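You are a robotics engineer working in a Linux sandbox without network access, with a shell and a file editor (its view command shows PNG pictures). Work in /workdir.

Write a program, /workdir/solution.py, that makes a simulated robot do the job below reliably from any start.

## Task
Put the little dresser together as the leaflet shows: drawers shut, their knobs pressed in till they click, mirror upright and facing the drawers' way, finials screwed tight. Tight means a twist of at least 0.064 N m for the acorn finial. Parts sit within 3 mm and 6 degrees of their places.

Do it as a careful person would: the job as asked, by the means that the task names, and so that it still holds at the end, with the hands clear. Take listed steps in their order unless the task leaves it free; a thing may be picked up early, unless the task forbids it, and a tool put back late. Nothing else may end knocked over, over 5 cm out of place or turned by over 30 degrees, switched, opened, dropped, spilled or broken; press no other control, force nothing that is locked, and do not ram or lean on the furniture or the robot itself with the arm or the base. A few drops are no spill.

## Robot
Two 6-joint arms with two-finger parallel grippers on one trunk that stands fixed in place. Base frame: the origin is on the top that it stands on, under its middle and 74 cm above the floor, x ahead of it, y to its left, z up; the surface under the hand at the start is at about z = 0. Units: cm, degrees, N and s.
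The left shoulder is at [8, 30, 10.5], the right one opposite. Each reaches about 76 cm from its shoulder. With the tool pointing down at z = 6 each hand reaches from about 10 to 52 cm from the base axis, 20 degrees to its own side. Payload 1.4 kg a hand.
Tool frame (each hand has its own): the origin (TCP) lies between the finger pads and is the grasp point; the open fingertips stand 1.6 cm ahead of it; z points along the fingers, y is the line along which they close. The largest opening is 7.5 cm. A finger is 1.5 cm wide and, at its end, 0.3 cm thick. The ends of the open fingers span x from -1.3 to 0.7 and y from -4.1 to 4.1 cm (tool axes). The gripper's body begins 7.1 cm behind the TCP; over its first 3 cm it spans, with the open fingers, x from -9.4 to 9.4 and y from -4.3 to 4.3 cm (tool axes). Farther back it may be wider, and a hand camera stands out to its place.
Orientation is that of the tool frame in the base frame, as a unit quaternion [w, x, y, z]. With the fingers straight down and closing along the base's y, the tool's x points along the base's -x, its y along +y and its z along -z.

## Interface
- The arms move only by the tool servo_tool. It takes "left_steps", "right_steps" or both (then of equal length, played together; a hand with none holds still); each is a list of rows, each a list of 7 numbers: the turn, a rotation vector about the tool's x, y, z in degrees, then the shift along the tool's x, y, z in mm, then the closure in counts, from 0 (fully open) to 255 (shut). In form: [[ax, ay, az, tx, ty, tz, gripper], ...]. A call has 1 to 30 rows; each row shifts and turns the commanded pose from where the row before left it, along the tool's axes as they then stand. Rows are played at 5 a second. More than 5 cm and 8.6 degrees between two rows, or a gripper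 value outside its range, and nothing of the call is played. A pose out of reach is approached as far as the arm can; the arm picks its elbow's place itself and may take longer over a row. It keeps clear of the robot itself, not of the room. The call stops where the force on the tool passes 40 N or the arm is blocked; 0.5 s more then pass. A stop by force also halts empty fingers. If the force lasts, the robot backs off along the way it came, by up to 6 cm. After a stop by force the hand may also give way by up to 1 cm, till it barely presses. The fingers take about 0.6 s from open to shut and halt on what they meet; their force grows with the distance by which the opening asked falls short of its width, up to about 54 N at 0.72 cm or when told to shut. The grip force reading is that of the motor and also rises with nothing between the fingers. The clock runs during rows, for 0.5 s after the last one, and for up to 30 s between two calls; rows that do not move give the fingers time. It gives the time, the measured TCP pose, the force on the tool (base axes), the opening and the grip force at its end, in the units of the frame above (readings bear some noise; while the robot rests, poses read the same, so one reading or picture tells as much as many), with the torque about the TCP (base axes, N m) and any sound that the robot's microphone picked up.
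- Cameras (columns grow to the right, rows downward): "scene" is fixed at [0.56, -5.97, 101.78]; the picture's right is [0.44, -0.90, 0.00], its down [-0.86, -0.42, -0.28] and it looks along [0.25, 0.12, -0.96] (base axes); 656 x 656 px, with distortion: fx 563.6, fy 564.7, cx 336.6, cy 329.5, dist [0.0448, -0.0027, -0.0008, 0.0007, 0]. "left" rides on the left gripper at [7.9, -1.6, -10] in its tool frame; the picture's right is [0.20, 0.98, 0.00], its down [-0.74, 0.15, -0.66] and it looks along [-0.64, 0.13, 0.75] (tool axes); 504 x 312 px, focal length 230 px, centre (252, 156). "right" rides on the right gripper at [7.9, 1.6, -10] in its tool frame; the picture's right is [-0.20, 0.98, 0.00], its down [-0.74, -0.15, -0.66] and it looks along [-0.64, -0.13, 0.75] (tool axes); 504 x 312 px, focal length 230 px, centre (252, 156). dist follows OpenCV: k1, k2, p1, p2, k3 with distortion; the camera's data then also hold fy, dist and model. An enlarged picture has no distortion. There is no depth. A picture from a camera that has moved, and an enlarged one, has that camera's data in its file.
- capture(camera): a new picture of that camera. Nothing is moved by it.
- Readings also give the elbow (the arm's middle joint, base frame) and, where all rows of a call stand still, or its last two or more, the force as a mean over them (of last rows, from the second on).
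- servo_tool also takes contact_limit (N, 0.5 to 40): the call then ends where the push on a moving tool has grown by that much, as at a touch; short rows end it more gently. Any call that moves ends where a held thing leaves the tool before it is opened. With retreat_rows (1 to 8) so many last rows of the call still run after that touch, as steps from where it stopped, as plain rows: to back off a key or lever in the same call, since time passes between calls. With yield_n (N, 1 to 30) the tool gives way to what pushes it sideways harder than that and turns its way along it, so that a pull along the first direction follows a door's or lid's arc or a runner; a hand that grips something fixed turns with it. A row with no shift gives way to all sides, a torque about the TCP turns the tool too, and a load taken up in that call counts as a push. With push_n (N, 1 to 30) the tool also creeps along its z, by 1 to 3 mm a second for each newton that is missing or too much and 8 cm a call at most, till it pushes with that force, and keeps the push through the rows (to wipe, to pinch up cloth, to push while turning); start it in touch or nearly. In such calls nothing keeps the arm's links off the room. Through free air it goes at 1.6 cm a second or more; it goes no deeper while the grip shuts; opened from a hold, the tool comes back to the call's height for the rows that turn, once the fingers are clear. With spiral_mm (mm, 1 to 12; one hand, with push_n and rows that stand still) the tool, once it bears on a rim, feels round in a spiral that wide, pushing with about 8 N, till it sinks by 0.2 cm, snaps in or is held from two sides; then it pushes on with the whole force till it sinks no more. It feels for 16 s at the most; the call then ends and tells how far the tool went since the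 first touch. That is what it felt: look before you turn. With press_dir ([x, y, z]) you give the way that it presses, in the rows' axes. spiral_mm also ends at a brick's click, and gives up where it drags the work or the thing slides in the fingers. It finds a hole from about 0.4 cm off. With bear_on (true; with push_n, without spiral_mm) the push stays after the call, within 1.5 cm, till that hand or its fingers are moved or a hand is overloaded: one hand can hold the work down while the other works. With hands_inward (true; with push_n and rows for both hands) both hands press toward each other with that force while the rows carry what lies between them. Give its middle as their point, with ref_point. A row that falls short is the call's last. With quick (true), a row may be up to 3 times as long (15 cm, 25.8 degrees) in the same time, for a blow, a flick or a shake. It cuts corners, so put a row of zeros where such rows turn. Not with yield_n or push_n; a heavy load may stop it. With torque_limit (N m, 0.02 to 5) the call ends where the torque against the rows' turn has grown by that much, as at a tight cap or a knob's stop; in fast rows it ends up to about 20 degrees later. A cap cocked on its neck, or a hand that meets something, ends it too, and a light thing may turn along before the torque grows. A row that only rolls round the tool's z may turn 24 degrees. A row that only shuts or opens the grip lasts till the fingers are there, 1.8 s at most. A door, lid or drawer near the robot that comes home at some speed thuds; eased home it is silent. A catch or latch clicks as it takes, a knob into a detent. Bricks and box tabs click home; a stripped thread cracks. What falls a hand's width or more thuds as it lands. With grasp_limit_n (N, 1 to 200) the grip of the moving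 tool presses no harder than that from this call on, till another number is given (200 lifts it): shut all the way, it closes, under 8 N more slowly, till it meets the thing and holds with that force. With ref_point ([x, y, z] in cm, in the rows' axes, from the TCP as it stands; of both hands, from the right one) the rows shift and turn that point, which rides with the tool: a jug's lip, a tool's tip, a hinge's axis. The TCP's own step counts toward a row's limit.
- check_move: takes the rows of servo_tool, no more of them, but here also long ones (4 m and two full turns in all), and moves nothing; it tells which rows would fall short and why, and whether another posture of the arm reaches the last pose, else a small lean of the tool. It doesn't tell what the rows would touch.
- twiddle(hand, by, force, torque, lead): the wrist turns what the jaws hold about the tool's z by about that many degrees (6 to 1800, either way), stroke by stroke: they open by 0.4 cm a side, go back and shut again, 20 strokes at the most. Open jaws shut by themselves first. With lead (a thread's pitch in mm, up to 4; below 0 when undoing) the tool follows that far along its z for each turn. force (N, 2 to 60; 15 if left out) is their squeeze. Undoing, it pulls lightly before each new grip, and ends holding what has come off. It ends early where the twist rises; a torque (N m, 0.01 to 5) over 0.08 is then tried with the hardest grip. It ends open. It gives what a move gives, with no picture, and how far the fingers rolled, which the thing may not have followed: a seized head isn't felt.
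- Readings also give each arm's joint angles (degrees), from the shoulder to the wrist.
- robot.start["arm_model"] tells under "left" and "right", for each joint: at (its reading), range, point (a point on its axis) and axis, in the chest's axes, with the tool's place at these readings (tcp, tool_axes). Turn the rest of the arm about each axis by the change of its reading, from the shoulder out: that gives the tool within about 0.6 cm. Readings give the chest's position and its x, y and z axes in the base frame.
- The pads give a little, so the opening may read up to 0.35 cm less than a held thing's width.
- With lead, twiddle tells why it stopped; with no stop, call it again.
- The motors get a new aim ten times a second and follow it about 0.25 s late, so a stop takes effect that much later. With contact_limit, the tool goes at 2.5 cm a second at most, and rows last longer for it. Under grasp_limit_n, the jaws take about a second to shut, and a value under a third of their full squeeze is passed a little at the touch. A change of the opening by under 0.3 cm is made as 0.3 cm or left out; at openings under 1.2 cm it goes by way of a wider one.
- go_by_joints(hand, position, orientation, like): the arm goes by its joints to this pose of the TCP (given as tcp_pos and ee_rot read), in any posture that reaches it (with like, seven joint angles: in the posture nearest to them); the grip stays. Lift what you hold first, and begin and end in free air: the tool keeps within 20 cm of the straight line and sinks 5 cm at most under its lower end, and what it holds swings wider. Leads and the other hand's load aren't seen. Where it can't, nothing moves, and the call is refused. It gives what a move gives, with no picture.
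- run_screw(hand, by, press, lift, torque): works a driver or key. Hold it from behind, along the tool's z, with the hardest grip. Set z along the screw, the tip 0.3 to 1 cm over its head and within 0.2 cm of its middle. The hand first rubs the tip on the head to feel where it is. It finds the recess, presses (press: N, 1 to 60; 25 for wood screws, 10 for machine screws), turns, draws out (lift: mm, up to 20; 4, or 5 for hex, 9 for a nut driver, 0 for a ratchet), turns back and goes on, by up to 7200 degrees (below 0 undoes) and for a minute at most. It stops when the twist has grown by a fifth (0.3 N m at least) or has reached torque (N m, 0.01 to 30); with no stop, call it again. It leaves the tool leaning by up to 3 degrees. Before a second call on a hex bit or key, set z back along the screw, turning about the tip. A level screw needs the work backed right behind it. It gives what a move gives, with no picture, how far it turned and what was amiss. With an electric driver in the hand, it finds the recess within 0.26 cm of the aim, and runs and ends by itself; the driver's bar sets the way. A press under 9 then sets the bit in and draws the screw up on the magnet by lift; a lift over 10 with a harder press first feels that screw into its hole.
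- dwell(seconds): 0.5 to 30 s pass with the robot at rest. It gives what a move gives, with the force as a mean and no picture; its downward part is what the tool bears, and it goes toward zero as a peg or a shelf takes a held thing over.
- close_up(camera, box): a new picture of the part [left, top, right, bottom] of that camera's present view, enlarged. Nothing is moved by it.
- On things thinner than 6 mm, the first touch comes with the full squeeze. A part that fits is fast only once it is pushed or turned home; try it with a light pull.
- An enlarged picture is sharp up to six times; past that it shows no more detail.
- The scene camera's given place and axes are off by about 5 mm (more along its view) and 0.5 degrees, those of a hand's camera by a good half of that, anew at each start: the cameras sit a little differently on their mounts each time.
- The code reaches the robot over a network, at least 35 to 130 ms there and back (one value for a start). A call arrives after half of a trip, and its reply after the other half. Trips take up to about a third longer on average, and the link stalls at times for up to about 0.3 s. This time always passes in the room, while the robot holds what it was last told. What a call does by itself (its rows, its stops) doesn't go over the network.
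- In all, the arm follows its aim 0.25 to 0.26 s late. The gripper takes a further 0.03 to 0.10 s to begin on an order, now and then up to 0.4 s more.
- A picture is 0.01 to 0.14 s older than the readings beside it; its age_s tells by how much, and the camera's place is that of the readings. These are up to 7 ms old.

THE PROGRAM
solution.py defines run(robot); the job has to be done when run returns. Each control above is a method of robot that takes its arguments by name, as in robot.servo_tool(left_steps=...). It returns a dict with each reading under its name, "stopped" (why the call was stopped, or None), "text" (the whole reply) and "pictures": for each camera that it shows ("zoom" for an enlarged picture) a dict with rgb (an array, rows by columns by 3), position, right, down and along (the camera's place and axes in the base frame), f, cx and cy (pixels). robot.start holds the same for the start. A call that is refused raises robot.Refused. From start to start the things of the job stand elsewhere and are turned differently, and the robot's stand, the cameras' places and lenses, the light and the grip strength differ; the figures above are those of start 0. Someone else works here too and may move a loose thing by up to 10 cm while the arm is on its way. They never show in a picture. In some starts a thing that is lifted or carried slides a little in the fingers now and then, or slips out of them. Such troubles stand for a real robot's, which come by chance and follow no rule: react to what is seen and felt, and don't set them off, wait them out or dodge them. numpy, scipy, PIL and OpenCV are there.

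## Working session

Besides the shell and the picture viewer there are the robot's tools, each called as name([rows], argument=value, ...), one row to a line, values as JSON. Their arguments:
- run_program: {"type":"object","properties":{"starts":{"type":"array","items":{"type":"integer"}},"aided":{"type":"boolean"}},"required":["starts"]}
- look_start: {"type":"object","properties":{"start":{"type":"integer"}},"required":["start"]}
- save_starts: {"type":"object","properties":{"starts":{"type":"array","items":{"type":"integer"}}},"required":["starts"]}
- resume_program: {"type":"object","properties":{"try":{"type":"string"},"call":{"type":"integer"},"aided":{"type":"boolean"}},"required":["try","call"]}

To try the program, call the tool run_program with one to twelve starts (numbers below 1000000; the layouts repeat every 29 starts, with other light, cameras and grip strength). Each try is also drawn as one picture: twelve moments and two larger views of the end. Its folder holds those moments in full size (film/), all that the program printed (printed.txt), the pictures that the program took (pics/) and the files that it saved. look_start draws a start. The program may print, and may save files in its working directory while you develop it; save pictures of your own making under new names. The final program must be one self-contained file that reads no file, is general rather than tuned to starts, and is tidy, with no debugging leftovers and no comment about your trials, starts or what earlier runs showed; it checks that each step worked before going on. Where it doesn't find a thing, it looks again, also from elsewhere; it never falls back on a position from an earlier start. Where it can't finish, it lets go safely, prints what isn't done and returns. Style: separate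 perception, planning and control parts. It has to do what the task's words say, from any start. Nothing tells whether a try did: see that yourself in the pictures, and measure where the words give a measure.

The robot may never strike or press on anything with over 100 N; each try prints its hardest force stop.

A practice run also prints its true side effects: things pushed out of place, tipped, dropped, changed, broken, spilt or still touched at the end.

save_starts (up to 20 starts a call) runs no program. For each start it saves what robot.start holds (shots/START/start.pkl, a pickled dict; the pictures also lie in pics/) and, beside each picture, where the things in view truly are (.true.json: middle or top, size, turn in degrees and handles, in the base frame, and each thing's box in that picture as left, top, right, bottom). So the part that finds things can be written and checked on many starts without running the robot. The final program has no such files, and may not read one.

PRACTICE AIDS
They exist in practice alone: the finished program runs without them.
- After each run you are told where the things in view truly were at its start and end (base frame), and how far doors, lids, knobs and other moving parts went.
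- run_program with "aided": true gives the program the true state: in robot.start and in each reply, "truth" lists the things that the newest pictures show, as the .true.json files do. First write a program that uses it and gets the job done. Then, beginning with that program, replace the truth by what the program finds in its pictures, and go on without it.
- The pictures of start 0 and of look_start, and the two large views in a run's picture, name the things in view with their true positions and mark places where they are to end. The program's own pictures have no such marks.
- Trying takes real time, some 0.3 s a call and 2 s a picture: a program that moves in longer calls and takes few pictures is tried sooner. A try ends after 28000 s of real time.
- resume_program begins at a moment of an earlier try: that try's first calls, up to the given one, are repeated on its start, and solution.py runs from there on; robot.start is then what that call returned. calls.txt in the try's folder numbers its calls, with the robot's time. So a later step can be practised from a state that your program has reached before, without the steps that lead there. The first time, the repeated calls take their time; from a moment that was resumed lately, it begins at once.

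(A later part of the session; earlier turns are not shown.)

```bash
cd /workdir; wc -l src/*.py; cat src/55_skills.py
```

```text
    17 src/00_head.py
   180 src/10_geom.py
   103 src/20_shapes.py
   133 src/25_kit.py
   392 src/30_vision.py
   352 src/35_bench.py
   355 src/40_plan.py
   332 src/45_planner.py
   371 src/50_control.py
   525 src/55_skills.py
   403 src/60_job.py
  3163 total


class Worker:
    """Moves that need both the eyes and the hands: going, looking, taking and putting in."""

    def __init__(self, robot):
        self.link = Link(robot)
        self.bench = Bench(self.link)
        self.planner, self.seat, self.dropped = Planner(self.bench), None, []

    @contextlib.contextmanager
    def trying(self, hand, tool):
        """If what is done at a pose of the tool goes wrong, the planner is to prefer others from then on."""
        self.planner.failures.append((hand, tool))
        yield
        self.planner.failures.pop()

    def travel(self, hand, goal, insist=True):
        """Goes round everything to a posture. If need be, the other arm makes way."""
        self.unbrace(hand)
        if insist and not hand.other.load:
            self.make_way(hand, [hand.kinematics.forward(goal)], 1.0)
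        for margin, yielding in ((1.5, False), (1.5, True), (0.8, False)):
            if yielding and not (insist and not hand.other.load and self.rest(hand.other)):
                continue
            way = self.planner.room(hand).path(hand.posture, goal, margin)
            if way is not None:
                with contextlib.suppress(Guarded):
                    return hand.follow(way[1:], 0.8)
        raise Barred(f'the {hand.side} arm found no free way')

    def rest(self, hand):
        """Draws an arm back over its own base. Tells whether it had to move."""
        self.unbrace(hand)
        if np.abs(hand.posture - REST).max() < 5:
            return False
        self.travel(hand, REST, insist=False)
        return True

    def open_up(self, hand, gap):
        """Sets the gap of an empty hand, after taking it to where there is room for that."""
        self.unbrace(hand)
        back = self.planner.room(hand, gap).way_out(hand.posture, 1.6) if gap > hand.gap + 0.3 else None
        if back is not None and back.any():
            hand.glide(pose(back) @ hand.pose, pace=0.4)
        hand.set_gap(gap)

    def make_way(self, hand, tools, margin=4.0):
        """Sends the other arm to rest unless it is well clear of where a hand is to work."""
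        joints = hand.kinematics.solve(np.array(tools))
        if bead_gaps(np.concatenate(hand.body.spheres(joints, hand.gap)[:3], 1), hand.other.bulk()).min() < margin:
            self.rest(hand.other)

    def watch(self, hand, points, **wishes):
        """Takes a hand's camera to where it sees some points. Tells whether it got to such a place."""
        goal = self.planner.vantage(hand, points, **wishes)
        with contextlib.suppress(Barred):
            if goal is not None and np.abs(goal - hand.posture).max() > 0.2:
                self.travel(hand, goal, insist=False)
            return goal is not None
        return False

    def look(self, hands, subjects, points=None, wide=True, doubt=1.0, also=(), least=0.33):
        """Measures some parts in new pictures, and some more if they show. Tells whether all of the first were seen."""
        views = [self.bench.view(hand) for hand in hands if wide]
        views += [view for view in (self.bench.close_view(hand, points) for hand in hands if points is not None) if view]
        parts = list(dict.fromkeys([*subjects, *also]))
        for part in parts:
            part.loosen(doubt)
        return bool(views) and set(subjects) <= set(self.bench.measure(views, parts, least))

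    def free_hands(self, point):
        """The hands that hold nothing, the one nearer to a point first."""
        return sorted((hand for hand in self.link.hands if not hand.load), key=lambda hand: norm(hand.kinematics.points[0] - point))

    def inspect(self, part):
        """Looks at a part from close above, to be sure of it and of how it lies. Tells whether it is there."""
        bench, thought = self.bench, (part.parent, part.local, part.play)
        for hand, toward in itertools.product(self.free_hands(part.middle), (-EZ, EY - EZ)):
            if not self.watch(hand, np.vstack([part.surroundings(1.5), part.surroundings(-0.5)]), toward=2 * toward):
                continue
            wide = bench.view(hand)
            if part.parent is bench.board and part.kind in (RAIL, MIRROR):
                bench.try_leans(part, [wide])
            part.loosen(3)
            least = 0.5 if part.parent or part.kind.turned else 0.65
            if part in bench.measure([wide], [part], least) or bench.find(part, [wide], part.middle, 6):
                if not part.kind.turned or part not in bench.loose():
                    return True
                close = bench.close_view(hand, part.surroundings(0.8))
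                if close and (bench.lodge(part) or bench.orient(part, [close]) > 0.6):
                    part.loosen(4 if part.play else 1)
                    if part in bench.measure([wide, close], [part], 0.5):
                        return True
            part.known, (part.parent, part.local, part.play) = True, thought
        part.known = False
        return False

    def search(self, part):
        """Looks for a part with every camera from afar, then in its holders, then over each stretch of the bench in turn."""
        bench, last, shunned, part.known = self.bench, part.middle, [], False
        for hand in self.link.hands:
            self.rest(hand)
        if self.spot(part, bench.all_views(), bench.board.middle, 48, shunned):
            return
        for frame, play in bench.holders(part):
            part.ride(bench.board, frame, play)
            if self.inspect(part):
                return
        if self.spot(part, bench.overhead_views((-40, -12)), apply(bench.board.pose, (0, -26, 0)), 46, shunned):
            return
        stretches = apply(bench.board.pose, [(x, y, 0) for x in (0, 18, -18, 35, -35) for y in (-14, -1, 12, -32)])
        for middle in sorted(stretches, key=lambda point: norm(point - last)):
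            hand = self.free_hands(middle)[0]
            if (self.watch(hand, middle + 7 * np.array([EX, -EX, EY, -EY]), toward=-2 * EZ)
                    and self.spot(part, [bench.view(hand)], middle, 18, shunned)):
                return
        raise Trouble(f'the {part.name} was not found')

    def spot(self, part, views, middle, radius, shunned):
        """Inspects what looks like a part in some views, near a point. False leads join the shunned places."""
        self.bench.measure(views)
        views = [view.frozen() for view in views]
        for _ in range(3):
            if not self.bench.find(part, views, middle, radius, shunned):
                break
            shunned.append(part.middle)
            if self.inspect(part):
                return True
        return False

    def locate(self, part):
        """Makes sure of where a part lies."""
        if not (part.known and self.inspect(part)):
            self.search(part)

    def review(self):
        """Looks whether the loose things are still where they were, and finds those that are not. Returns the ones that moved."""
        places = {part: part.middle for part in self.bench.missing(self.bench.loose())}
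        for part in places:
            self.locate(part)
        return [part for part, place in places.items() if norm(part.middle - place) > 1.5]

    def take(self, part, choice, force=30):
        """Closes a hand on a part."""
        hand, grip = choice.hand, choice.grip
        with self.trying(hand, choice.start @ grip.tool):
            self.approach(part, choice)
            self.close_on(hand, part, grip, force)
        held = inverse(hand.pose) @ part.pose
        axis, point = held[:3, :3] @ grip.axis, apply(held, grip.point)
        held = shift(y=-point[1]) @ turn_about(point, np.cross(axis, EY), angle_between(axis, EY)) @ held
        part.ride(hand.node, hand.pose @ held, ((0.2, 0.08, 0.2), (1.5, 3.0, 1.5)), inverse(held))
        hand.load = part

    def approach(self, part, choice):
        """Brings the open fingers round a part, looking at it, and at what else may have been moved, on the way.

        The hung mirror may be hidden by a post, which then guides the hand."""
        hand, grip = choice.hand, choice.grip
        part.place(choice.start)
        planned = part.pose
        for first in (True, False):
            self.make_way(hand, [planned @ grip.tool])
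            self.open_up(hand, grip.width + self.planner.SPARE)
            back = self.planner.room(hand).retreat(hand.kinematics.solve(planned @ grip.tool), 3.5)
            self.travel(hand, hand.reach(pose(back) @ planned @ grip.tool))
            postures = np.array([hand.joints, hand.other.joints])
            for moved in self.review() if first else []:
                raise Trouble(f'the {moved.name} has been moved')
            if np.abs(postures - [hand.joints, hand.other.joints]).max() < 1:
                break
            part.place(planned)
        hung = part is self.bench.mirror and part.parent is self.bench.chest
        subjects, also = ([], [part] + self.bench.posts) if hung else ([part], [])
        for first in (True, False):
            near = apply(part.pose, grip.point + 2.2 * np.array(list(itertools.product((-1, 1), repeat=3))))
            if not self.look([hand], subjects, near if not first or part.kind.turned else None, first, 1.0 if first else 0.4, also, 0.48):
                self.locate(part)
                raise Trouble(f'the {part.name} is not where it was')
            if first:
                hand.glide(pose(unit(back) * max(norm(back) - 1.6, 1.9)) @ part.pose @ grip.tool)
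        hand.settle(part.pose @ grip.tool, tolerance=0.15 if part.kind.turned else 0.2, tries=3 + 2 * part.kind.turned)

    def close_on(self, hand, part, grip, force):
        """Shuts the fingers on a part, above what it lies on. Their gap tells if they have caught a knob's holder instead."""
        gap = hand.gap
        for rise in (0.05, 0.1, 0.2, 0.3):
            shut = moved_beads(hand.pose[None], finger_beads(grip.width - PAD_GIVE))
            if box_gaps(shut, self.planner.obstacles([part]))[0] < 0.2 + 0.08 * (part.kind is KNOB):
                hand.glide(shift(z=rise) @ part.pose @ grip.tool)
        hand.set_gap(0, force)
        for _ in range(3):
            if part.kind is KNOB and part.parent is self.bench.board and hand.gap > grip.width - 0.075:
                hand.set_gap(round(gap, 1))
                higher = shift(z=0.17) @ hand.pose
                hand.settle(higher, tolerance=0.07)
                hand.set_gap(0, force)
        if not -0.55 < hand.gap - grip.width < 0.3:
            self.let_go(hand, grip.width)
            self.locate(part)
            raise Trouble(f'the fingers missed the {part.name}')

    def lift(self, hand):
        """Raises what a hand has taken, gently at first in case the fingers have caught something fixed."""
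        low, name = hand.pose, hand.load.name
        for rise, pace, least in ((1.5, 0.2, -0.5), (LIFT, 0.3, 1.2)):
            hand.glide(shift(z=rise) @ low, pace=pace, free=False)
            moved = (hand.pose - low)[:3, 3]
            if moved[2] < least or norm(moved[:2]) > 0.8 + 0.3 * moved[2]:
                self.planner.failures.append((hand, low))
                hand.glide(low, pace=0.2, free=False)
                self.let_go(hand)
                raise Trouble(f'the {name} would not lift')
        hand.settle(shift(z=LIFT + min(self.bench.follow_load(hand), 1.5)) @ low, tolerance=0.5, tries=2)

    def let_go(self, hand, width=None, retreat=None):
        """Opens the fingers a little and draws them off whatever they held, through some poses if given."""
        part, hand.load = hand.load, None
        if part and part.parent is hand.node and not self.bench.lodge(part):
            part.lay(self.bench.resting(part))
        hand.relax()
        hand.set_gap(min((width or hand.gap + 0.2) + self.planner.SPARE, OPEN))
        hand.glide(*retreat or [pose(self.planner.room(hand).retreat(hand.posture, 2.0)) @ hand.pose], pace=0.4)

    def set_down(self, hand, end):
        """Lowers a hand's load into a pose, and lets go once it is down."""
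        part = hand.load

        def tool(rise):
            return shift(z=rise) @ end @ inverse(part.local)

        with self.trying(hand, tool(0)):
            self.make_way(hand, [tool(0)])
            self.travel(hand, hand.reach(tool(LIFT)))
            self.bench.follow_load(hand)
            if not any(self.look([hand], [part], part.corners, doubt=doubt) for doubt in (1, 4)):
                raise Trouble(f'the {part.name} is not in the hand as it should be')
            hand.settle(tool(2.5), apply(end, part.shape.middle), 0.15, 3)
            hand.glide(tool(0.5), pace=0.15, free=False)
            if norm((hand.pose - tool(0.5))[:3, 3]) < 0.5:
                hand.settle(tool(0.5), tolerance=0.12)
            hand.glide(tool(-0.05), pace=0.08, free=False)
            for sway in (0.2, 0.5):
                if (hand.pose - tool(0))[2, 3] > 0.45:
                    hand.press(tool(0), -2.0 * EZ, part.middle, sway, 14)
                    hand.relax()
            if (hand.pose - tool(0))[2, 3] > 0.6:
                hand.glide(tool(LIFT), free=False)
                raise Trouble(f'the {part.name} would not go down')
        part.lay(end)
        self.bench.lodge(part)
        self.let_go(hand)

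    def move(self, part, choice):
        """Takes a part and sets it down elsewhere."""
        self.take(part, choice)
        self.lift(choice.hand)
        self.set_down(choice.hand, choice.end)

    def nudge(self, part):
        """Pushes a finial out of a place where no grip fits."""
        plan, thought = part.kind is FINIAL and self.planner.sweep(part), part.middle
        if not plan:
            for other in self.bench.loose():
                if norm(other.middle - thought) < 13:
                    self.locate(other)
            raise Trouble(f'the {part.name} cannot be brought into reach')
        hand, tools = plan
        self.make_way(hand, tools)
        self.unbrace(hand)
        hand.set_gap(0, 15)
        self.travel(hand, hand.reach(shift(z=2.5) @ tools[0]))
        if self.look([hand], [part], part.surroundings(1.5), least=0.48):
            start, end = shift(*(part.middle - thought)[:2]) @ tools
            hand.glide(shift(z=2.0) @ start, start)
            hand.glide(end, pace=0.06, free=False)
            part.lay(pose((end - start)[:3, 3] * 0.7) @ part.pose)
            hand.glide(shift(z=3.0) @ blend(start, end, 0.85))

    def put_away(self, hand):
        """Sets a hand's load down on a free place. Tells whether there is one that suits the grip."""
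        end = self.planner.drop_off(hand)
        if end is not None:
            self.set_down(hand, end)
        return end is not None

    def pick_up(self, part, ends, hands, liking, force):
        """Gets a part into a hand, with a grip that suits some poses. If need be, it is first set down elsewhere."""
        for hand in self.link.hands:
            choice = hand.load is part and hand in hands and self.planner.go_on(hand, ends, liking)
            if choice:
                return choice
            if hand.load and not self.put_away(hand):
                raise Trouble(f'there is no place for the {hand.load.name}')
        for _ in range(4):
            if not part.known or part.parent is None:
                self.locate(part)
            choice = self.planner.choose(part, ends, hands, liking)
            if choice:
                self.take(part, choice, force)
                self.lift(choice.hand)
                return choice
            choice = self.planner.station(part, ends, hands, liking, self.planner.work_zones([])[:1])
            if choice:
                self.move(part, choice)
            else:
                self.nudge(part)
        raise Trouble(f'no grip suits the {part.name}')

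    def fetch(self, seat, hands, hover, until, liking=None, force=30, before=0.0):
        """Carries a part to its line, or so far before that, hover short of the seat. The grip lets it go in as far as until."""
        choice = self.pick_up(seat.part, seat.stages(hover, until, before), hands, liking, force)
        hand, self.seat, seat.until = choice.hand, seat, until
        seat.local = seat.local @ inverse(seat.pose(until)) @ choice.end
        if seat.cornered:
            self.planner.pick_corner(hand, seat)
        self.make_way(hand, [seat.tool(short) for short in (hover, until)])
        goal = seat.stages(hover, until, before)[0] @ inverse(seat.part.local)
        with self.trying(hand, goal):
            if distance(hand.pose, goal)[0] < 3.5 and distance(hand.pose, goal)[1] < 15:
                hand.glide(goal)
            else:
                self.travel(hand, hand.reach(goal))
        self.bench.follow_load(hand)
        return hand

    @staticmethod
    def swept(hand, tools, gap, force=np.zeros(3)):
        """Spheres that fill an arm at some poses of its tool: as they lie, and as the robot reads or, at a last push, commands them."""
        joints = hand.reach(tools)
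        read = joints - hand.offsets.at(tools)
        read = np.vstack([read, read[-1] + hand.kinematics.bending(read[-1], force)])
        return np.concatenate(hand.body.spheres(joints, gap)[:3], 1).reshape(-1, 4), hand.body.guarded(read, gap).reshape(-1, 4)

    def watch_entry(self, hand, seat, **wishes):
        """Brings the other hand's camera to where it sees a held part enter."""
        ahead = self.swept(hand, [seat.tool(seat.depth + 0.6, 1, 1), seat.tool(0)], hand.gap + 1.5)
        self.watch(hand.other, seat.landmarks(), spheres=ahead, **wishes)

    def brace(self, hand, seat, spheres, force, **wishes):
        """Holds the chest down with a hand's shut fingers, clear of some spheres. Tells whether there is room to."""
        self.unbrace(hand)
        if hand.gap > 0.2:
            hand.set_gap(0, 15)
        goal = self.planner.brace(hand, seat, spheres, force, **wishes)
        if goal is None:
            return False
        local = inverse(self.bench.chest.pose) @ hand.kinematics.forward(goal)
        self.travel(hand, hand.reach(shift(z=2.0) @ self.bench.chest.pose @ local), insist=False)
        if not self.look([hand], [self.bench.chest]) and self.bench.missing([self.bench.chest]):
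            raise Trouble('the chest is not where it was')
        hand.bracing = self.bench.chest.pose @ local
        hand.glide(hand.bracing, pace=0.12, free=False)
        hand.press(hand.bracing, -force * EZ, apply(hand.bracing, FINGERTIP))
        return True

    @staticmethod
    def unbrace(hand):
        if hand.bracing is not None:
            hand.bracing = None
            hand.relax()
            hand.glide(shift(z=2.0) @ hand.pose, pace=0.3)

    def check(self, seat, first=False):
        """Measures a part against its seat with both hands' cameras."""
        subjects = [seat.part] + (self.bench.posts if seat.part is self.bench.mirror else [seat.base])
        carriers = [node for node in seat.base.chain() if node is not self.bench.board]
        if seat.base in self.bench.posts:
            carriers += self.bench.posts + [self.bench.mirror]
        if self.look(self.link.hands, subjects, seat.landmarks(1.2), first, 1.0 if first else 0.5, carriers):
            return
        for hand in self.link.hands:
            if hand.load is seat.part:
                self.bench.follow_load(hand)
        if not self.look(self.link.hands, subjects, seat.landmarks(1.2), True, 3.0, carriers):
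            raise Trouble(f'the {seat.part.name} or its seat is not where it was')

    def size_up(self, hand, seat):
        """Measures a held part before it goes in, and sets it down again if the fingers would be in its way."""
        self.check(seat, first=True)
        if box_gaps(moved_beads(seat.tool(seat.until)[None], finger_beads(hand.gap)), self.planner.obstacles())[0] < 0.1:
            self.unbrace(hand.other)
            self.put_away(hand)
            raise Trouble(f'the {seat.part.name} sits badly in the hand')

    def line_up(self, hand, seat, *stage, tolerance=0.1):
        """Brings a held part to a stage of its way, in free air."""
        for _ in range(3):
            hand.settle(seat.tool(*stage), apply(seat.pose(*stage), seat.tip), tolerance, 3)
            self.check(seat)
            aim = seat.pose(*stage)
            miss = apply(aim, seat.tip) - apply(seat.part.pose, seat.tip)
            if norm(np.cross(miss, seat.way_in)) < 1.3 * tolerance and norm(miss) < 0.25 and seat.part.angle_to(aim) < 2:
                break

    def enter(self, hand, seat, force, firm):
        """Lets a held part find its opening, with a light push that sways more and more, and a firm one once it sinks.

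        A turned part that misses is then offered nearer or farther, for that is what the hand's camera tells least well."""
        self.size_up(hand, seat)
        turned = seat.part.kind.turned
        for farther in (0, 0, -0.3, 0.25, -0.45, 0.4, -0.15, 0.1):
            if turned:
                seat.offset = farther * unit((seat.entry - hand.camera.pose[:3, 3]) @ seat.pose()[:3, :3] * (1, 1, 0))
            self.line_up(hand, seat, seat.depth + 0.35, 1, 1)
            hand.glide(seat.tool(seat.depth - 0.15, 1, 1), pace=0.06, free=False)
            for sway in (0.1, 0.25, 0.45):
                if seat.short() > seat.depth - 0.28:
                    hand.press(seat.tool(min(seat.short(), seat.depth) - 0.2, turned), force * seat.way_in, seat.entry, sway, 14)
            if seat.depth - seat.catch - 0.15 < seat.short() < seat.depth - 0.12:
                hand.press(seat.tool(seat.depth - seat.catch - 0.3, turned), firm * seat.way_in, seat.entry, 0.1, 12)
            if self.caught(hand, seat):
                return
        raise Trouble(f'the {seat.part.name} would not go in')

    def hook_in(self, hand, seat, force, forces=()):
        """Lands a held part on its leading corner, draws that against the walls, sinks it and sets the part straight.

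        With further forces, it is pushed home as well."""
        self.size_up(hand, seat)
        for share in (0.4, 0.3, 0.5) * 3:
            self.line_up(hand, seat, seat.depth + 0.6, 1, 1, tolerance=0.12)
            tip, down = apply(seat.pose(seat.depth), seat.tip), force * seat.way_in
            drawing = -share * force * seat.pose()[:3, :3] @ seat.inward
            hand.glide(seat.tool(seat.depth - 0.3, 1, 1), pace=0.06, free=False)
            hand.press(seat.tool(seat.depth - 0.35, 1, 1), 0.4 * down, tip, rows=5)
            hand.press(seat.tool(seat.depth - 0.4, -0.4, 1), 0.4 * down + drawing, tip, rows=10)
            for stage, sway in (((seat.depth - 0.6, -0.4, 1), 0.2), ((seat.depth - 0.7, -0.4, 0), 0.1)):
                if norm(seat.aside()) < 0.8:
                    hand.press(seat.tool(*stage), down + 0.7 * drawing, tip, sway, 14)
            if self.caught(hand, seat):
                if not forces or self.push_home(hand, seat, forces):
                    return
                self.draw_back(hand, seat)
        raise Trouble(f'the {seat.part.name} would not go in')

    def caught(self, hand, seat):
        """Tells whether a held part has found its opening. If not, it is drawn back.

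        A finial that does not sit just as it should on its stud is first looked at from another side as well."""
        self.check(seat)
        if seat.part.kind is FINIAL and not (seat.caught and seat.short() > 0.55 and norm(seat.aside()) < 0.25):
            self.watch_entry(hand, seat, across=[seat.entry - hand.other.camera.pose[:3, 3], EZ])
            self.check(seat, first=True)
        if seat.caught:
            return True
        self.draw_back(hand, seat)
        return False

    @staticmethod
    def draw_back(hand, seat):
        hand.relax()
        hand.glide(pose((seat.short(seat.tip) - seat.depth - 0.5) * seat.way_in) @ hand.pose, pace=0.12, free=False)

    def push_home(self, hand, seat, forces):
        """Pushes a held part on, harder and harder. Tells whether it is then seen in its place."""
        for force in forces:
            hand.press(seat.tool(-0.05), force * seat.way_in, seat.entry, 0.15, 12)
            self.check(seat)
            if seat.short() < (0.1 if force < 10 else 0.2) or seat.short() > seat.depth - 0.2:
                break
        return seat.short() < 0.3 and seat.part.angle_to(seat.pose()) < 3.5

    def leave(self, hand, seat, retreat=None):
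        """Lets go of a part in its seat."""
        seat.part.ride(seat.base, seat.pose(max(seat.short(), 0)), seat.play, pose(seat.mouth))
        self.let_go(hand, retreat=retreat)

    def stroke(self, hand, finial, swing, squeeze):
        """Grips a finial, swings round it, opens and comes back. Returns the torque at the end of the swing, or None if it missed."""
        tools, gap, torque = pose(apply(finial.pose, finial.kind.head)) @ np.array(swing), hand.gap, None
        hand.settle(tools[0], tolerance=0.22, tries=2)
        try:
            hand.set_gap(0, squeeze)
            if hand.gap > 2.0:
                hand.glide(*tools[1:], pace=1.1, free=False)
                torque = np.mean([self.link.call('dwell', seconds=0.5)[hand.side + '_moment'][2] for _ in range(1 + 2 * (squeeze > 10))])
        finally:
            hand.set_gap(round(gap, 1))
        if torque is not None:
            hand.glide(*tools[::-1], pace=1.3)
        return torque

    def lose(self, part):
        """Notes that a part has fallen and has to be searched for."""
        part.lay(self.bench.resting(part))
        part.known = False
        self.dropped.append(part)

    def ease_off(self):
        """Takes all strain off the hands, and draws them and their loads back from the dresser."""
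        for hand in sorted(self.link.hands, key=lambda hand: hand.bracing is not None):
            if hand.bracing is not None:
                self.planner.failures.append((hand, hand.bracing))
            for action in (Hand.relax, self.unbrace, self.free_load):
                with contextlib.suppress(Trouble):
                    action(hand)

    def free_load(self, hand):
        """Gets a hand's load out of its seat. The chest is let go, and so is a finial on its stud, which would pull the post along."""
        part, seat = hand.load, self.seat
        if part is self.bench.chest:
            self.let_go(hand)
        elif part and hand.gap < 0.3:
            hand.load = None
            self.lose(part)
        elif part and seat and seat.part is part and -1 < seat.short() < seat.depth + 1 and norm(seat.aside()) < 1.5:
            with contextlib.suppress(Trouble):
                self.check(seat, first=True)
            if part.kind is FINIAL and seat.caught:
                self.leave(hand, seat)
            elif seat.short() < seat.depth + 0.3:
                self.draw_back(hand, seat)

    def recover(self, afresh):
        """Sees how things stand after trouble. Afresh, what the hands hold, bar the mirror, is set down to be taken anew."""
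        self.ease_off()
        self.bench.follow_board()
        while self.dropped:
            self.search(self.dropped.pop())
        self.review()
        for hand in self.link.hands:
            if afresh and hand.load not in (None, self.bench.mirror):
                self.put_away(hand)
```

```bash
cd /workdir; cat src/60_job.py
```

```text
# ======================================================================================================
# The job
# ======================================================================================================

TIGHT = 0.1  # N m: the twist to be felt on a finial, with a margin over the 0.064 asked for
SHUT_PLAY = (0.06, 0.14, 0.08), (0.5, 0.3, 0.6)  # cm and degrees that a shut drawer may be off
SETBACKS = (Trouble, ArithmeticError, LookupError, TypeError, ValueError, StopIteration)


class Job(Worker):
    """The leaflet's steps. After trouble each is begun again, and goes on from what has been reached."""

    def __init__(self, robot):
        super().__init__(robot)
        self.shutting, self.clicked = {}, []

    def survey(self):
        bench = self.bench
        if not bench.board.known:
            views = bench.find_board()
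            if bench.find(bench.chest, views, bench.board.middle, 14):
                for finial in bench.finials:
                    bench.find(finial, views, apply(bench.board.pose, (25, -5, 0)), 24)
        if not bench.chest.known:
            self.search(bench.chest)
        for finial in sorted(bench.finials, key=lambda part: not part.known):
            with contextlib.suppress(Trouble):
                self.locate(finial)

    def set_chest(self):
        """Slides the chest to where both arms can work on it, with its front toward the robot."""
        chest = self.bench.chest
        if not chest.known:
            self.search(chest)
        for _ in range(6):
            route = self.planner.chest_route()
            self.clear(self.planner.work_zones(route))
            if not route:
                return
            choice = self.planner.drag(route)
            if choice is None:
                raise Trouble('the chest cannot be reached')
            hand = choice.hand
            self.take(chest, choice, 45)
            self.make_way(hand, [frame @ choice.grip.tool for frame in choice.end[::4]])
            hand.glide(*[frame @ inverse(chest.local) for frame in choice.end], pace=0.5, free=False)
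            self.let_go(hand)
            if not self.look([hand], [chest], doubt=2, least=0.48):
                self.locate(chest)

    def clear(self, zones):
        """Moves the parts that lie about out of some zones, where a hand can get at them."""
        for part in self.bench.loose()[1:]:
            if part.parent is None and box_gaps(moved_beads(part.pose[None], part.kind.beads), zones)[0] < 0.3:
                self.locate(part)
                choice = self.planner.station(part, zones=zones)
                if choice:
                    self.move(part, choice)

    def drawer_seat(self, index):
        return Seat(self.bench.drawers[index], self.bench.chest, shift((5.3, -5.3)[index], -5.635, 4.02), EY, (0, 9.63, 0), 9.63,
                    0.8, ((0.06, 0.4, 0.08), (0.5, 0.3, 0.6)), (1.5, 0, 0), (0, 0, 0.1))

    def put_drawer(self, index):
        """Slides a drawer in by its front. At the right one the wrist leans away, to leave room for the other arm."""
        seat, hand = self.drawer_seat(index), self.link.left
        if seat.part.parent is seat.base:
            return self.shut_again(seat)
        lean = 0.25 * (index == 0)
        self.fetch(seat, [hand], seat.depth + 1.8, 3.0, lambda tool: -1.5 * abs(tool[:3, 2] @ seat.base.pose[:3, 0] - lean))
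        grip = inverse(seat.part.local)
        lifting = [shift(z=rise) @ turn_about((0, -0.25, 2.1), EX, tilt) @ grip for rise, tilt in ((1.5, 5), (3.0, 15), (4.2, 25))]
        shutting = self.shutting[seat.part] = shift(0, -1.25, 1.0) @ turn(EX, 25) @ pose(axes=grip[:3, :3]) @ pose(-FINGERTIP)
        ahead = [seat.pose(3.0) @ tool for tool in [grip] + lifting] + [seat.pose() @ shutting]
        self.hold_chest(hand.other, seat, self.swept(hand, ahead, 3.0, 5 * seat.way_in), 14)
        self.enter(hand, seat, 1.5, 1.5)
        for short in (6.0, 3.0):
            hand.glide(seat.tool(short), pace=0.15, free=False)
            if seat.short() > short + 0.5:
                hand.press(seat.tool(short), 1.5 * seat.way_in, seat.entry, 0.3, 14)
                hand.relax()
        self.check(seat)
        if seat.short() > 5:
            raise Trouble('the drawer jams')
        seat.local = shift(z=-0.15) @ seat.local
        self.leave(hand, seat, [seat.part.pose @ tool for tool in lifting])
        self.check(seat, first=True)
        return self.shut_drawer(hand, seat, shutting)

    def hold_chest(self, hand, *arguments, **wishes):
        if not self.brace(hand, *arguments, **wishes):
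            self.planner.failures.append((hand.other, hand.other.pose))
            raise Trouble('there is no room to hold the chest down')

    def shut_drawer(self, hand, seat, shutting):
        """Pushes a drawer in with the shut fingers, which have a given pose in its frame."""
        before = seat.pose(seat.short() + 0.9) @ shutting
        hand.glide(shift(z=max(hand.pose[2, 3] - before[2, 3], 2.2)) @ before)
        hand.set_gap(0, 15)
        hand.glide(before)
        hand.glide(seat.pose() @ shutting, pace=0.12, free=False)
        for force in (3, 7, 12):
            hand.press(seat.pose() @ shutting, force * seat.way_in, apply(seat.pose() @ shutting, FINGERTIP))
            seat.part.place(seat.pose(np.clip((seat.pose() @ shutting - hand.pose)[:3, 3] @ seat.way_in, 0, 3)))
            hand.relax()
            self.check(seat, first=True)
            if seat.short() < 0.15:
                break
        hand.glide(seat.pose(1.5) @ shutting, shift(z=2.5) @ seat.pose(1.5) @ shutting)
        self.unbrace(hand.other)
        if seat.short() > 0.25:
            raise Trouble('the drawer would not shut')

    def shut_again(self, seat):
        """Looks at a drawer in the chest, and shuts it, beside its knob, if it stands open."""
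        hand, seat.local, seat.part.play = self.link.left, shift(z=-0.15) @ seat.local, seat.play
        self.rest(hand.other)
        self.watch(hand, apply(seat.part.pose, list(itertools.product((-5, 5), (-3, 0), (-2, 2)))), toward=seat.way_in - EZ)
        if not any(self.look([hand], [seat.part, seat.base], doubt=doubt) for doubt in (1, 4)):
            raise Trouble('the drawer is not where it was')
        if seat.short() > 0.2:
            shutting = shift(x=-2.8) @ self.shutting[seat.part]
            self.travel(hand, hand.reach(shift(z=4) @ seat.pose(seat.short() + 0.9) @ shutting))
            self.hold_chest(hand.other, seat, self.swept(hand, [seat.pose() @ shutting], 3.0), 14)
            self.shut_drawer(hand, seat, shutting)

    def check_drawers(self):
        for index in (0, 1):
            self.shut_again(self.drawer_seat(index))

    def knob_seat(self, index):
        return Seat(self.bench.knobs[index], self.bench.drawers[index], shift(0, -0.99, 0.1) @ turn(EX, -90), EZ, (0, 0, 0.88), 0.88,
                    0.3, ((0.02, 0.02, 0.2), (1.0, 1.0, 0)))

    def put_knob(self, index):
        """Sets a knob into its hole and presses it home. One that is in the hole already is gripped anew there."""
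        seat, hand = self.knob_seat(index), self.link.left

        def liking(tool):
            along = tool[:3, 2] @ seat.way_in
            return 2 * along if along > 0.6 else -99

        if seat.part in self.clicked:
            return
        entered, seat.base.play = seat.part.parent is seat.base, SHUT_PLAY
        if entered:
            choice = self.planner.choose(seat.part, [], [hand], liking)
            if choice is None:
                raise Trouble('the knob cannot be reached')
            self.take(seat.part, choice, 54)
            seat.local = seat.local @ turn(EZ, yaw_of(inverse(seat.pose()) @ seat.part.pose))
        else:
            self.fetch(seat, [hand], seat.depth + 1.6, 0, liking, 54)
        try:
            self.hold_chest(hand.other, seat, self.swept(hand, [seat.tool(0)], 3.5, 14 * seat.way_in), 22)
            self.link.sounds.clear()
            if not entered:
                self.enter(hand, seat, 2.0, 2.0)
            self.click_in(hand, seat)
        finally:
            if hand.load and seat.caught:
                self.leave(hand, seat)
        self.check(seat)
        self.unbrace(hand.other)

    def click_in(self, hand, seat):
        """Presses a knob harder and harder till it is heard. The other hand bears down and pushes back."""
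        other = hand.other
        with contextlib.suppress(Blocked):
            for force in (5, 8, 11, 14, 16, 18, 21):
                holding = -max(22, 10 + force) * EZ - 0.7 * max(force - 7, 0) * seat.way_in
                self.link.play({hand: hand.pressing(seat.tool(0), force * seat.way_in, seat.entry, 0.05, 10),
                                other: other.pressing(other.bracing, holding, apply(other.bracing, FINGERTIP))})
                if self.link.heard('snap', 'click'):
                    break
                self.check(seat)
        self.link.play({hand: hand.easing(), other: other.easing()})
        if not self.link.heard('snap', 'click'):
            raise Trouble('the knob did not click')
        self.clicked.append(seat.part)
        self.check(seat)

    def rail_seat(self):
        return Seat(self.bench.rail, self.bench.chest, shift(0, 2.07, 6.6), -EZ, (0, 0, 0), 0.8, 0.4,
                    ((0.05, 0.05, 0.1), (3.0, 0.5, 0.4)), (11, 3.2, 0), (0.35, 0.3, 0), (6.0, 0.4, 0))

    def post_seat(self, index):
        return Seat(self.bench.posts[index], self.bench.chest, flat((-8.8, 8.8)[index], 2.07, 6.64, 180 * index), -EZ, (0, 0, 0), 1.95, 0.5,
                    ((0.03, 0.03, 0.15), (1.0, 1.0, 1.5)), (7, 7, 0), (0.35, 0.35, 0), (0.6, 0.6, 0))

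    def put_tenon(self, seat):
        """Sets the rail or a post into the chest's top, while the other hand holds the chest down and watches."""
        if seat.part.parent is seat.base:
            return
        hand = self.fetch(seat, self.link.hands, seat.depth + 2.0, 0, force=54)
        ahead = self.swept(hand, [seat.tool(seat.depth + 0.6, 1, 1), seat.tool(0)], hand.gap + 1.5, 15 * seat.way_in)
        across = seat.entry - hand.camera.pose[:3, 3]
        braced = self.brace(hand.other, seat, ahead, 16, blind=5.0, across=across)
        if not braced:
            self.watch_entry(hand, seat, across=across)
        self.hook_in(hand, seat, 5.0 if braced else 2.2, (5, 10, 15, 20, 27))
        self.leave(hand, seat)
        self.check(seat)
        self.unbrace(hand.other)

    def mirror_seat(self):
        return Seat(self.bench.mirror, self.bench.chest, shift(0, 2.11, 10.84), -EZ, (0, -0.04, 7.52), 2.73, 0.6,
                    ((0.1, 0.08, 0.05), (9.0, 0.3, 0.4)), (0, 2.5, 0), (0.1, 0, 0), (7.9, 0, 0))

    def put_mirror(self):
        seat, axes = self.mirror_seat(), self.bench.chest.pose[:3, :3]
        if seat.part.parent is seat.base:
            return
        hover = seat.depth + 0.8
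        hand = self.fetch(seat, self.link.hands, hover, 0, force=45, before=3.0)
        self.watch_entry(hand, seat, across=axes[:, 0], toward=axes[:, 1])
        self.check(seat, first=True)
        self.pass_between(hand, seat, hover)
        self.hook_in(hand, seat, 1.5)
        self.line_up(hand, seat, 1.7)
        hand.glide(seat.tool(0), pace=0.08, free=False)
        if not self.push_home(hand, seat, (1.5, 3, 6)):
            raise Trouble('the mirror would not go into its cradles')
        self.leave(hand, seat)
        seat.part.pivot = pose(MIRROR_PINS)
        self.see_mirror(self.link.hands, seat)

    def see_mirror(self, hands, seat):
        """Measures the hung mirror, with as much of its posts as shows."""
        if not any(self.look(hands, [seat.part], seat.landmarks(1.2), True, doubt, self.bench.posts + [seat.base], 0.42) for doubt in (1, 3)):
            raise Trouble('the mirror is not where it was')

    def pass_between(self, hand, seat, hover):
        """Brings the mirror in between the cradles from the front."""
        for _ in range(5):
            for _ in range(2):
                hand.settle(seat.stages(hover, 0, 1.7)[0] @ inverse(seat.part.local), tries=3)
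                self.check(seat)
            hand.glide(seat.tool(hover), pace=0.12, free=False)
            self.check(seat)
            if norm(seat.aside()) < 0.5 and seat.part.angle_to(seat.pose()) < 3:
                return
        raise Trouble('the mirror would not pass between the posts')

    def finial_seat(self, index):
        """The seat on a post for the finial that is on it, or else for one that is held or lies nearest."""
        post = self.bench.posts[index]
        finial = min((part for part in self.bench.finials if part.parent is not self.bench.posts[1 - index]),
                     key=lambda part: (part.parent is None, not part.known, norm(part.middle - post.middle)))
        return Seat(finial, post, shift(z=14.45), -EZ, (0, 0, 0), 1.05, 0.31, ((0.03, 0.03, 0.2), (1.5, 1.5, 0)))

    def put_finial(self, index):
        seat = self.finial_seat(index)
        if seat.part.parent is not seat.base:
            hand = self.fetch(seat, self.link.hands, seat.depth + 2.1, 0.6, force=20)
            self.watch_entry(hand, seat, across=[seat.entry - hand.camera.pose[:3, 3], EZ])
            self.enter(hand, seat, 1.5, 4)
            self.link.sounds.clear()
            self.leave(hand, seat)
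            fallen = self.link.heard('thud')
        else:
            fallen = not any(self.watch(hand, seat.landmarks(2.0), across=EZ) and self.see_finial(hand, seat, True)
                             for hand in self.free_hands(seat.entry))
        if fallen:
            self.lose(seat.part)
            raise Trouble('the finial has fallen off')
        self.screw_down(self.link.hands[index], seat)

    def see_finial(self, hand, seat, wide):
        """Measures a finial on its stud. Tells whether it is there."""
        dresser = [self.bench.chest, self.bench.mirror] + self.bench.posts
        return any(self.look([hand], [seat.part], seat.landmarks(2.0), wide, doubt, dresser) for wide, doubt in ((wide, 0.6), (True, 2.0)))

    def screw_down(self, hand, seat):
        """Turns a finial down its stud. Once it is tight, the fingers slip on it at a twist that their squeeze sets."""
        finial, gap = seat.part, 3.6
        swing = self.planner.swing(hand, finial, gap)
        if len(swing) < 8:
            raise Trouble('there is no room to turn the finial')
        tools = pose(apply(finial.pose, finial.kind.head)) @ np.array(swing)
        self.make_way(hand, tools[::3])
        self.open_up(hand, gap)
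        self.travel(hand, hand.reach(shift(z=3.0) @ tools[0] @ shift(z=-1.0)))
        self.hold_chest(hand.other, seat, self.swept(hand, tools[::3], gap), 16, blind=0.0)
        heights, idle, tight, squeeze = [], [], 0, 18
        for _ in range(1100 // len(swing)):
            if not self.see_finial(hand, seat, not heights):
                raise Trouble('the finial is not on its stud')
            heights.append(seat.short())
            running = len(idle) < 3 or 0.14 < heights[-1] < heights[-4] - 0.03
            torque = self.stroke(hand, finial, swing, 8 if running else squeeze)
            if torque is not None and running:
                idle.append(torque)
            elif torque is not None:
                tight = tight + 1 if torque - np.median(idle[-6:]) > TIGHT else 0
                squeeze = min(squeeze + (heights[-1] < 0.2), 40)
            if tight == 2:
                break
        hand.glide(shift(z=3.0) @ hand.pose @ shift(z=-1.0), pace=0.4)
        self.unbrace(hand.other)
        if tight < 2 or heights[-1] > 0.25:
            raise Trouble('the finial would not screw down')

    def mirror_lean(self):
        return np.degrees(difference(self.bench.chest.pose, self.bench.mirror.pose)[3])

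    def set_upright(self):
        """Stands the hung mirror upright, and looks from the side whether it stays so."""
        seat, lean = self.mirror_seat(), 9.0
        mirror, ahead = seat.part, seat.base.pose[:3, 1]
        choice = self.planner.choose(mirror, [seat.pose()], self.link.hands)
        if choice is None:
            raise Trouble('the mirror cannot be reached')
        hand = choice.hand
        for count in range(7):
            self.watch(hand.other, mirror.surroundings(0), across=ahead,
                       spheres=self.swept(hand, [shift(z=rise) @ seat.pose() @ choice.grip.tool for rise in (0, 4)], 4.6))
            for _ in range(2):
                self.see_mirror([hand.other], seat)
            if abs(self.mirror_lean()) < 2.2 + 0.4 * count:
                return
            lean = float(np.clip(lean - 0.7 * self.mirror_lean() * (count > 0), 0, 15))
            choice.start = mirror.pose
            self.take(mirror, choice, 20)
            self.rehang(hand, seat, lean)
            self.link.call('dwell', seconds=12)
        raise Trouble('the mirror will not stay upright')

    def rehang(self, hand, seat, lean):
        """Sets the mirror's pins down against the rear cheeks of the cradles, which keep it from rolling backward."""
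        aim = seat.pose() @ shift(y=0.55) @ turn_about(MIRROR_PINS, EX, lean) @ inverse(seat.part.local)
        try:
            hand.relax()
            hand.glide(shift(z=0.3) @ hand.pose, shift(z=0.3) @ aim, pace=0.08, free=False)
            hand.glide(shift(z=-0.15) @ aim, pace=0.05, free=False)
        finally:
            hand.load = None
            seat.part.ride(seat.base, seat.pose(), seat.play, pose(MIRROR_PINS))
            hand.relax()
            for gap in (1.7, 2.3, 3.2, 4.2):
                hand.set_gap(gap)
        hand.glide(pose(self.planner.room(hand).retreat(hand.posture, 2.5)) @ hand.pose, pace=0.3)

    def clear_hands(self):
        for hand in self.link.hands:
            self.rest(hand)

    def steps(self):
        def both(name, action):
            return [(f'{name} {index + 1}', functools.partial(action, index)) for index in (0, 1)]

        return [('survey', self.survey), ('chest', self.set_chest), *both('drawer', self.put_drawer), *both('knob', self.put_knob),
                ('rail', lambda: self.put_tenon(self.rail_seat())), *both('post', lambda index: self.put_tenon(self.post_seat(index))),
                ('mirror', self.put_mirror), *both('finial', self.put_finial), ('drawers shut', self.check_drawers),
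                ('mirror upright', self.set_upright), ('hands clear', self.clear_hands)]

    def attempt(self, name, step):
        """Does a step. After trouble it sees how things stand, and tries again."""
        self.planner.failures.clear()
        for count in range(7):
            try:
                if count:
                    self.recover(afresh=count > 1)
                    self.regain_chest()
                return step()
            except SETBACKS as trouble:
                print(f'{name}: {trouble}')
        raise Trouble(f'{name} failed')

    def regain_chest(self):
        """Sets the chest back if it has been moved, as long as it can be taken by its sockets."""
        bench = self.bench
        if bench.board.known and not any(post.parent is bench.chest for post in bench.posts) and len(self.planner.chest_route()) > 6:
            if all(not hand.load or self.put_away(hand) for hand in self.link.hands):
                self.set_chest()

    def give_up(self):
        """Sets down what the hands hold, and takes them clear."""
        for action in (self.ease_off, *(functools.partial(self.unload, hand) for hand in self.link.hands), self.clear_hands):
            with contextlib.suppress(*SETBACKS):
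                action()

    def unload(self, hand):
        if hand.load and not self.put_away(hand):
            part = hand.load
            spot = next(places[0] for places in itertools.islice(self.planner.places(part), 1, None) if places)
            level = apply(spot, part.shape.middle) - part.middle
            self.set_down(hand, shift(*level[:2], BOARD_TOP - part.corners[:, 2].min()) @ part.pose)


def run(robot):
    job = Job(robot)
    steps = job.steps()
    for index, (name, step) in enumerate(steps):
        try:
            job.attempt(name, step)
        except Trouble:
            job.give_up()
            print('Not done:', ', '.join(name for name, _ in steps[index:]))
            return
    print('The dresser is assembled.')
```

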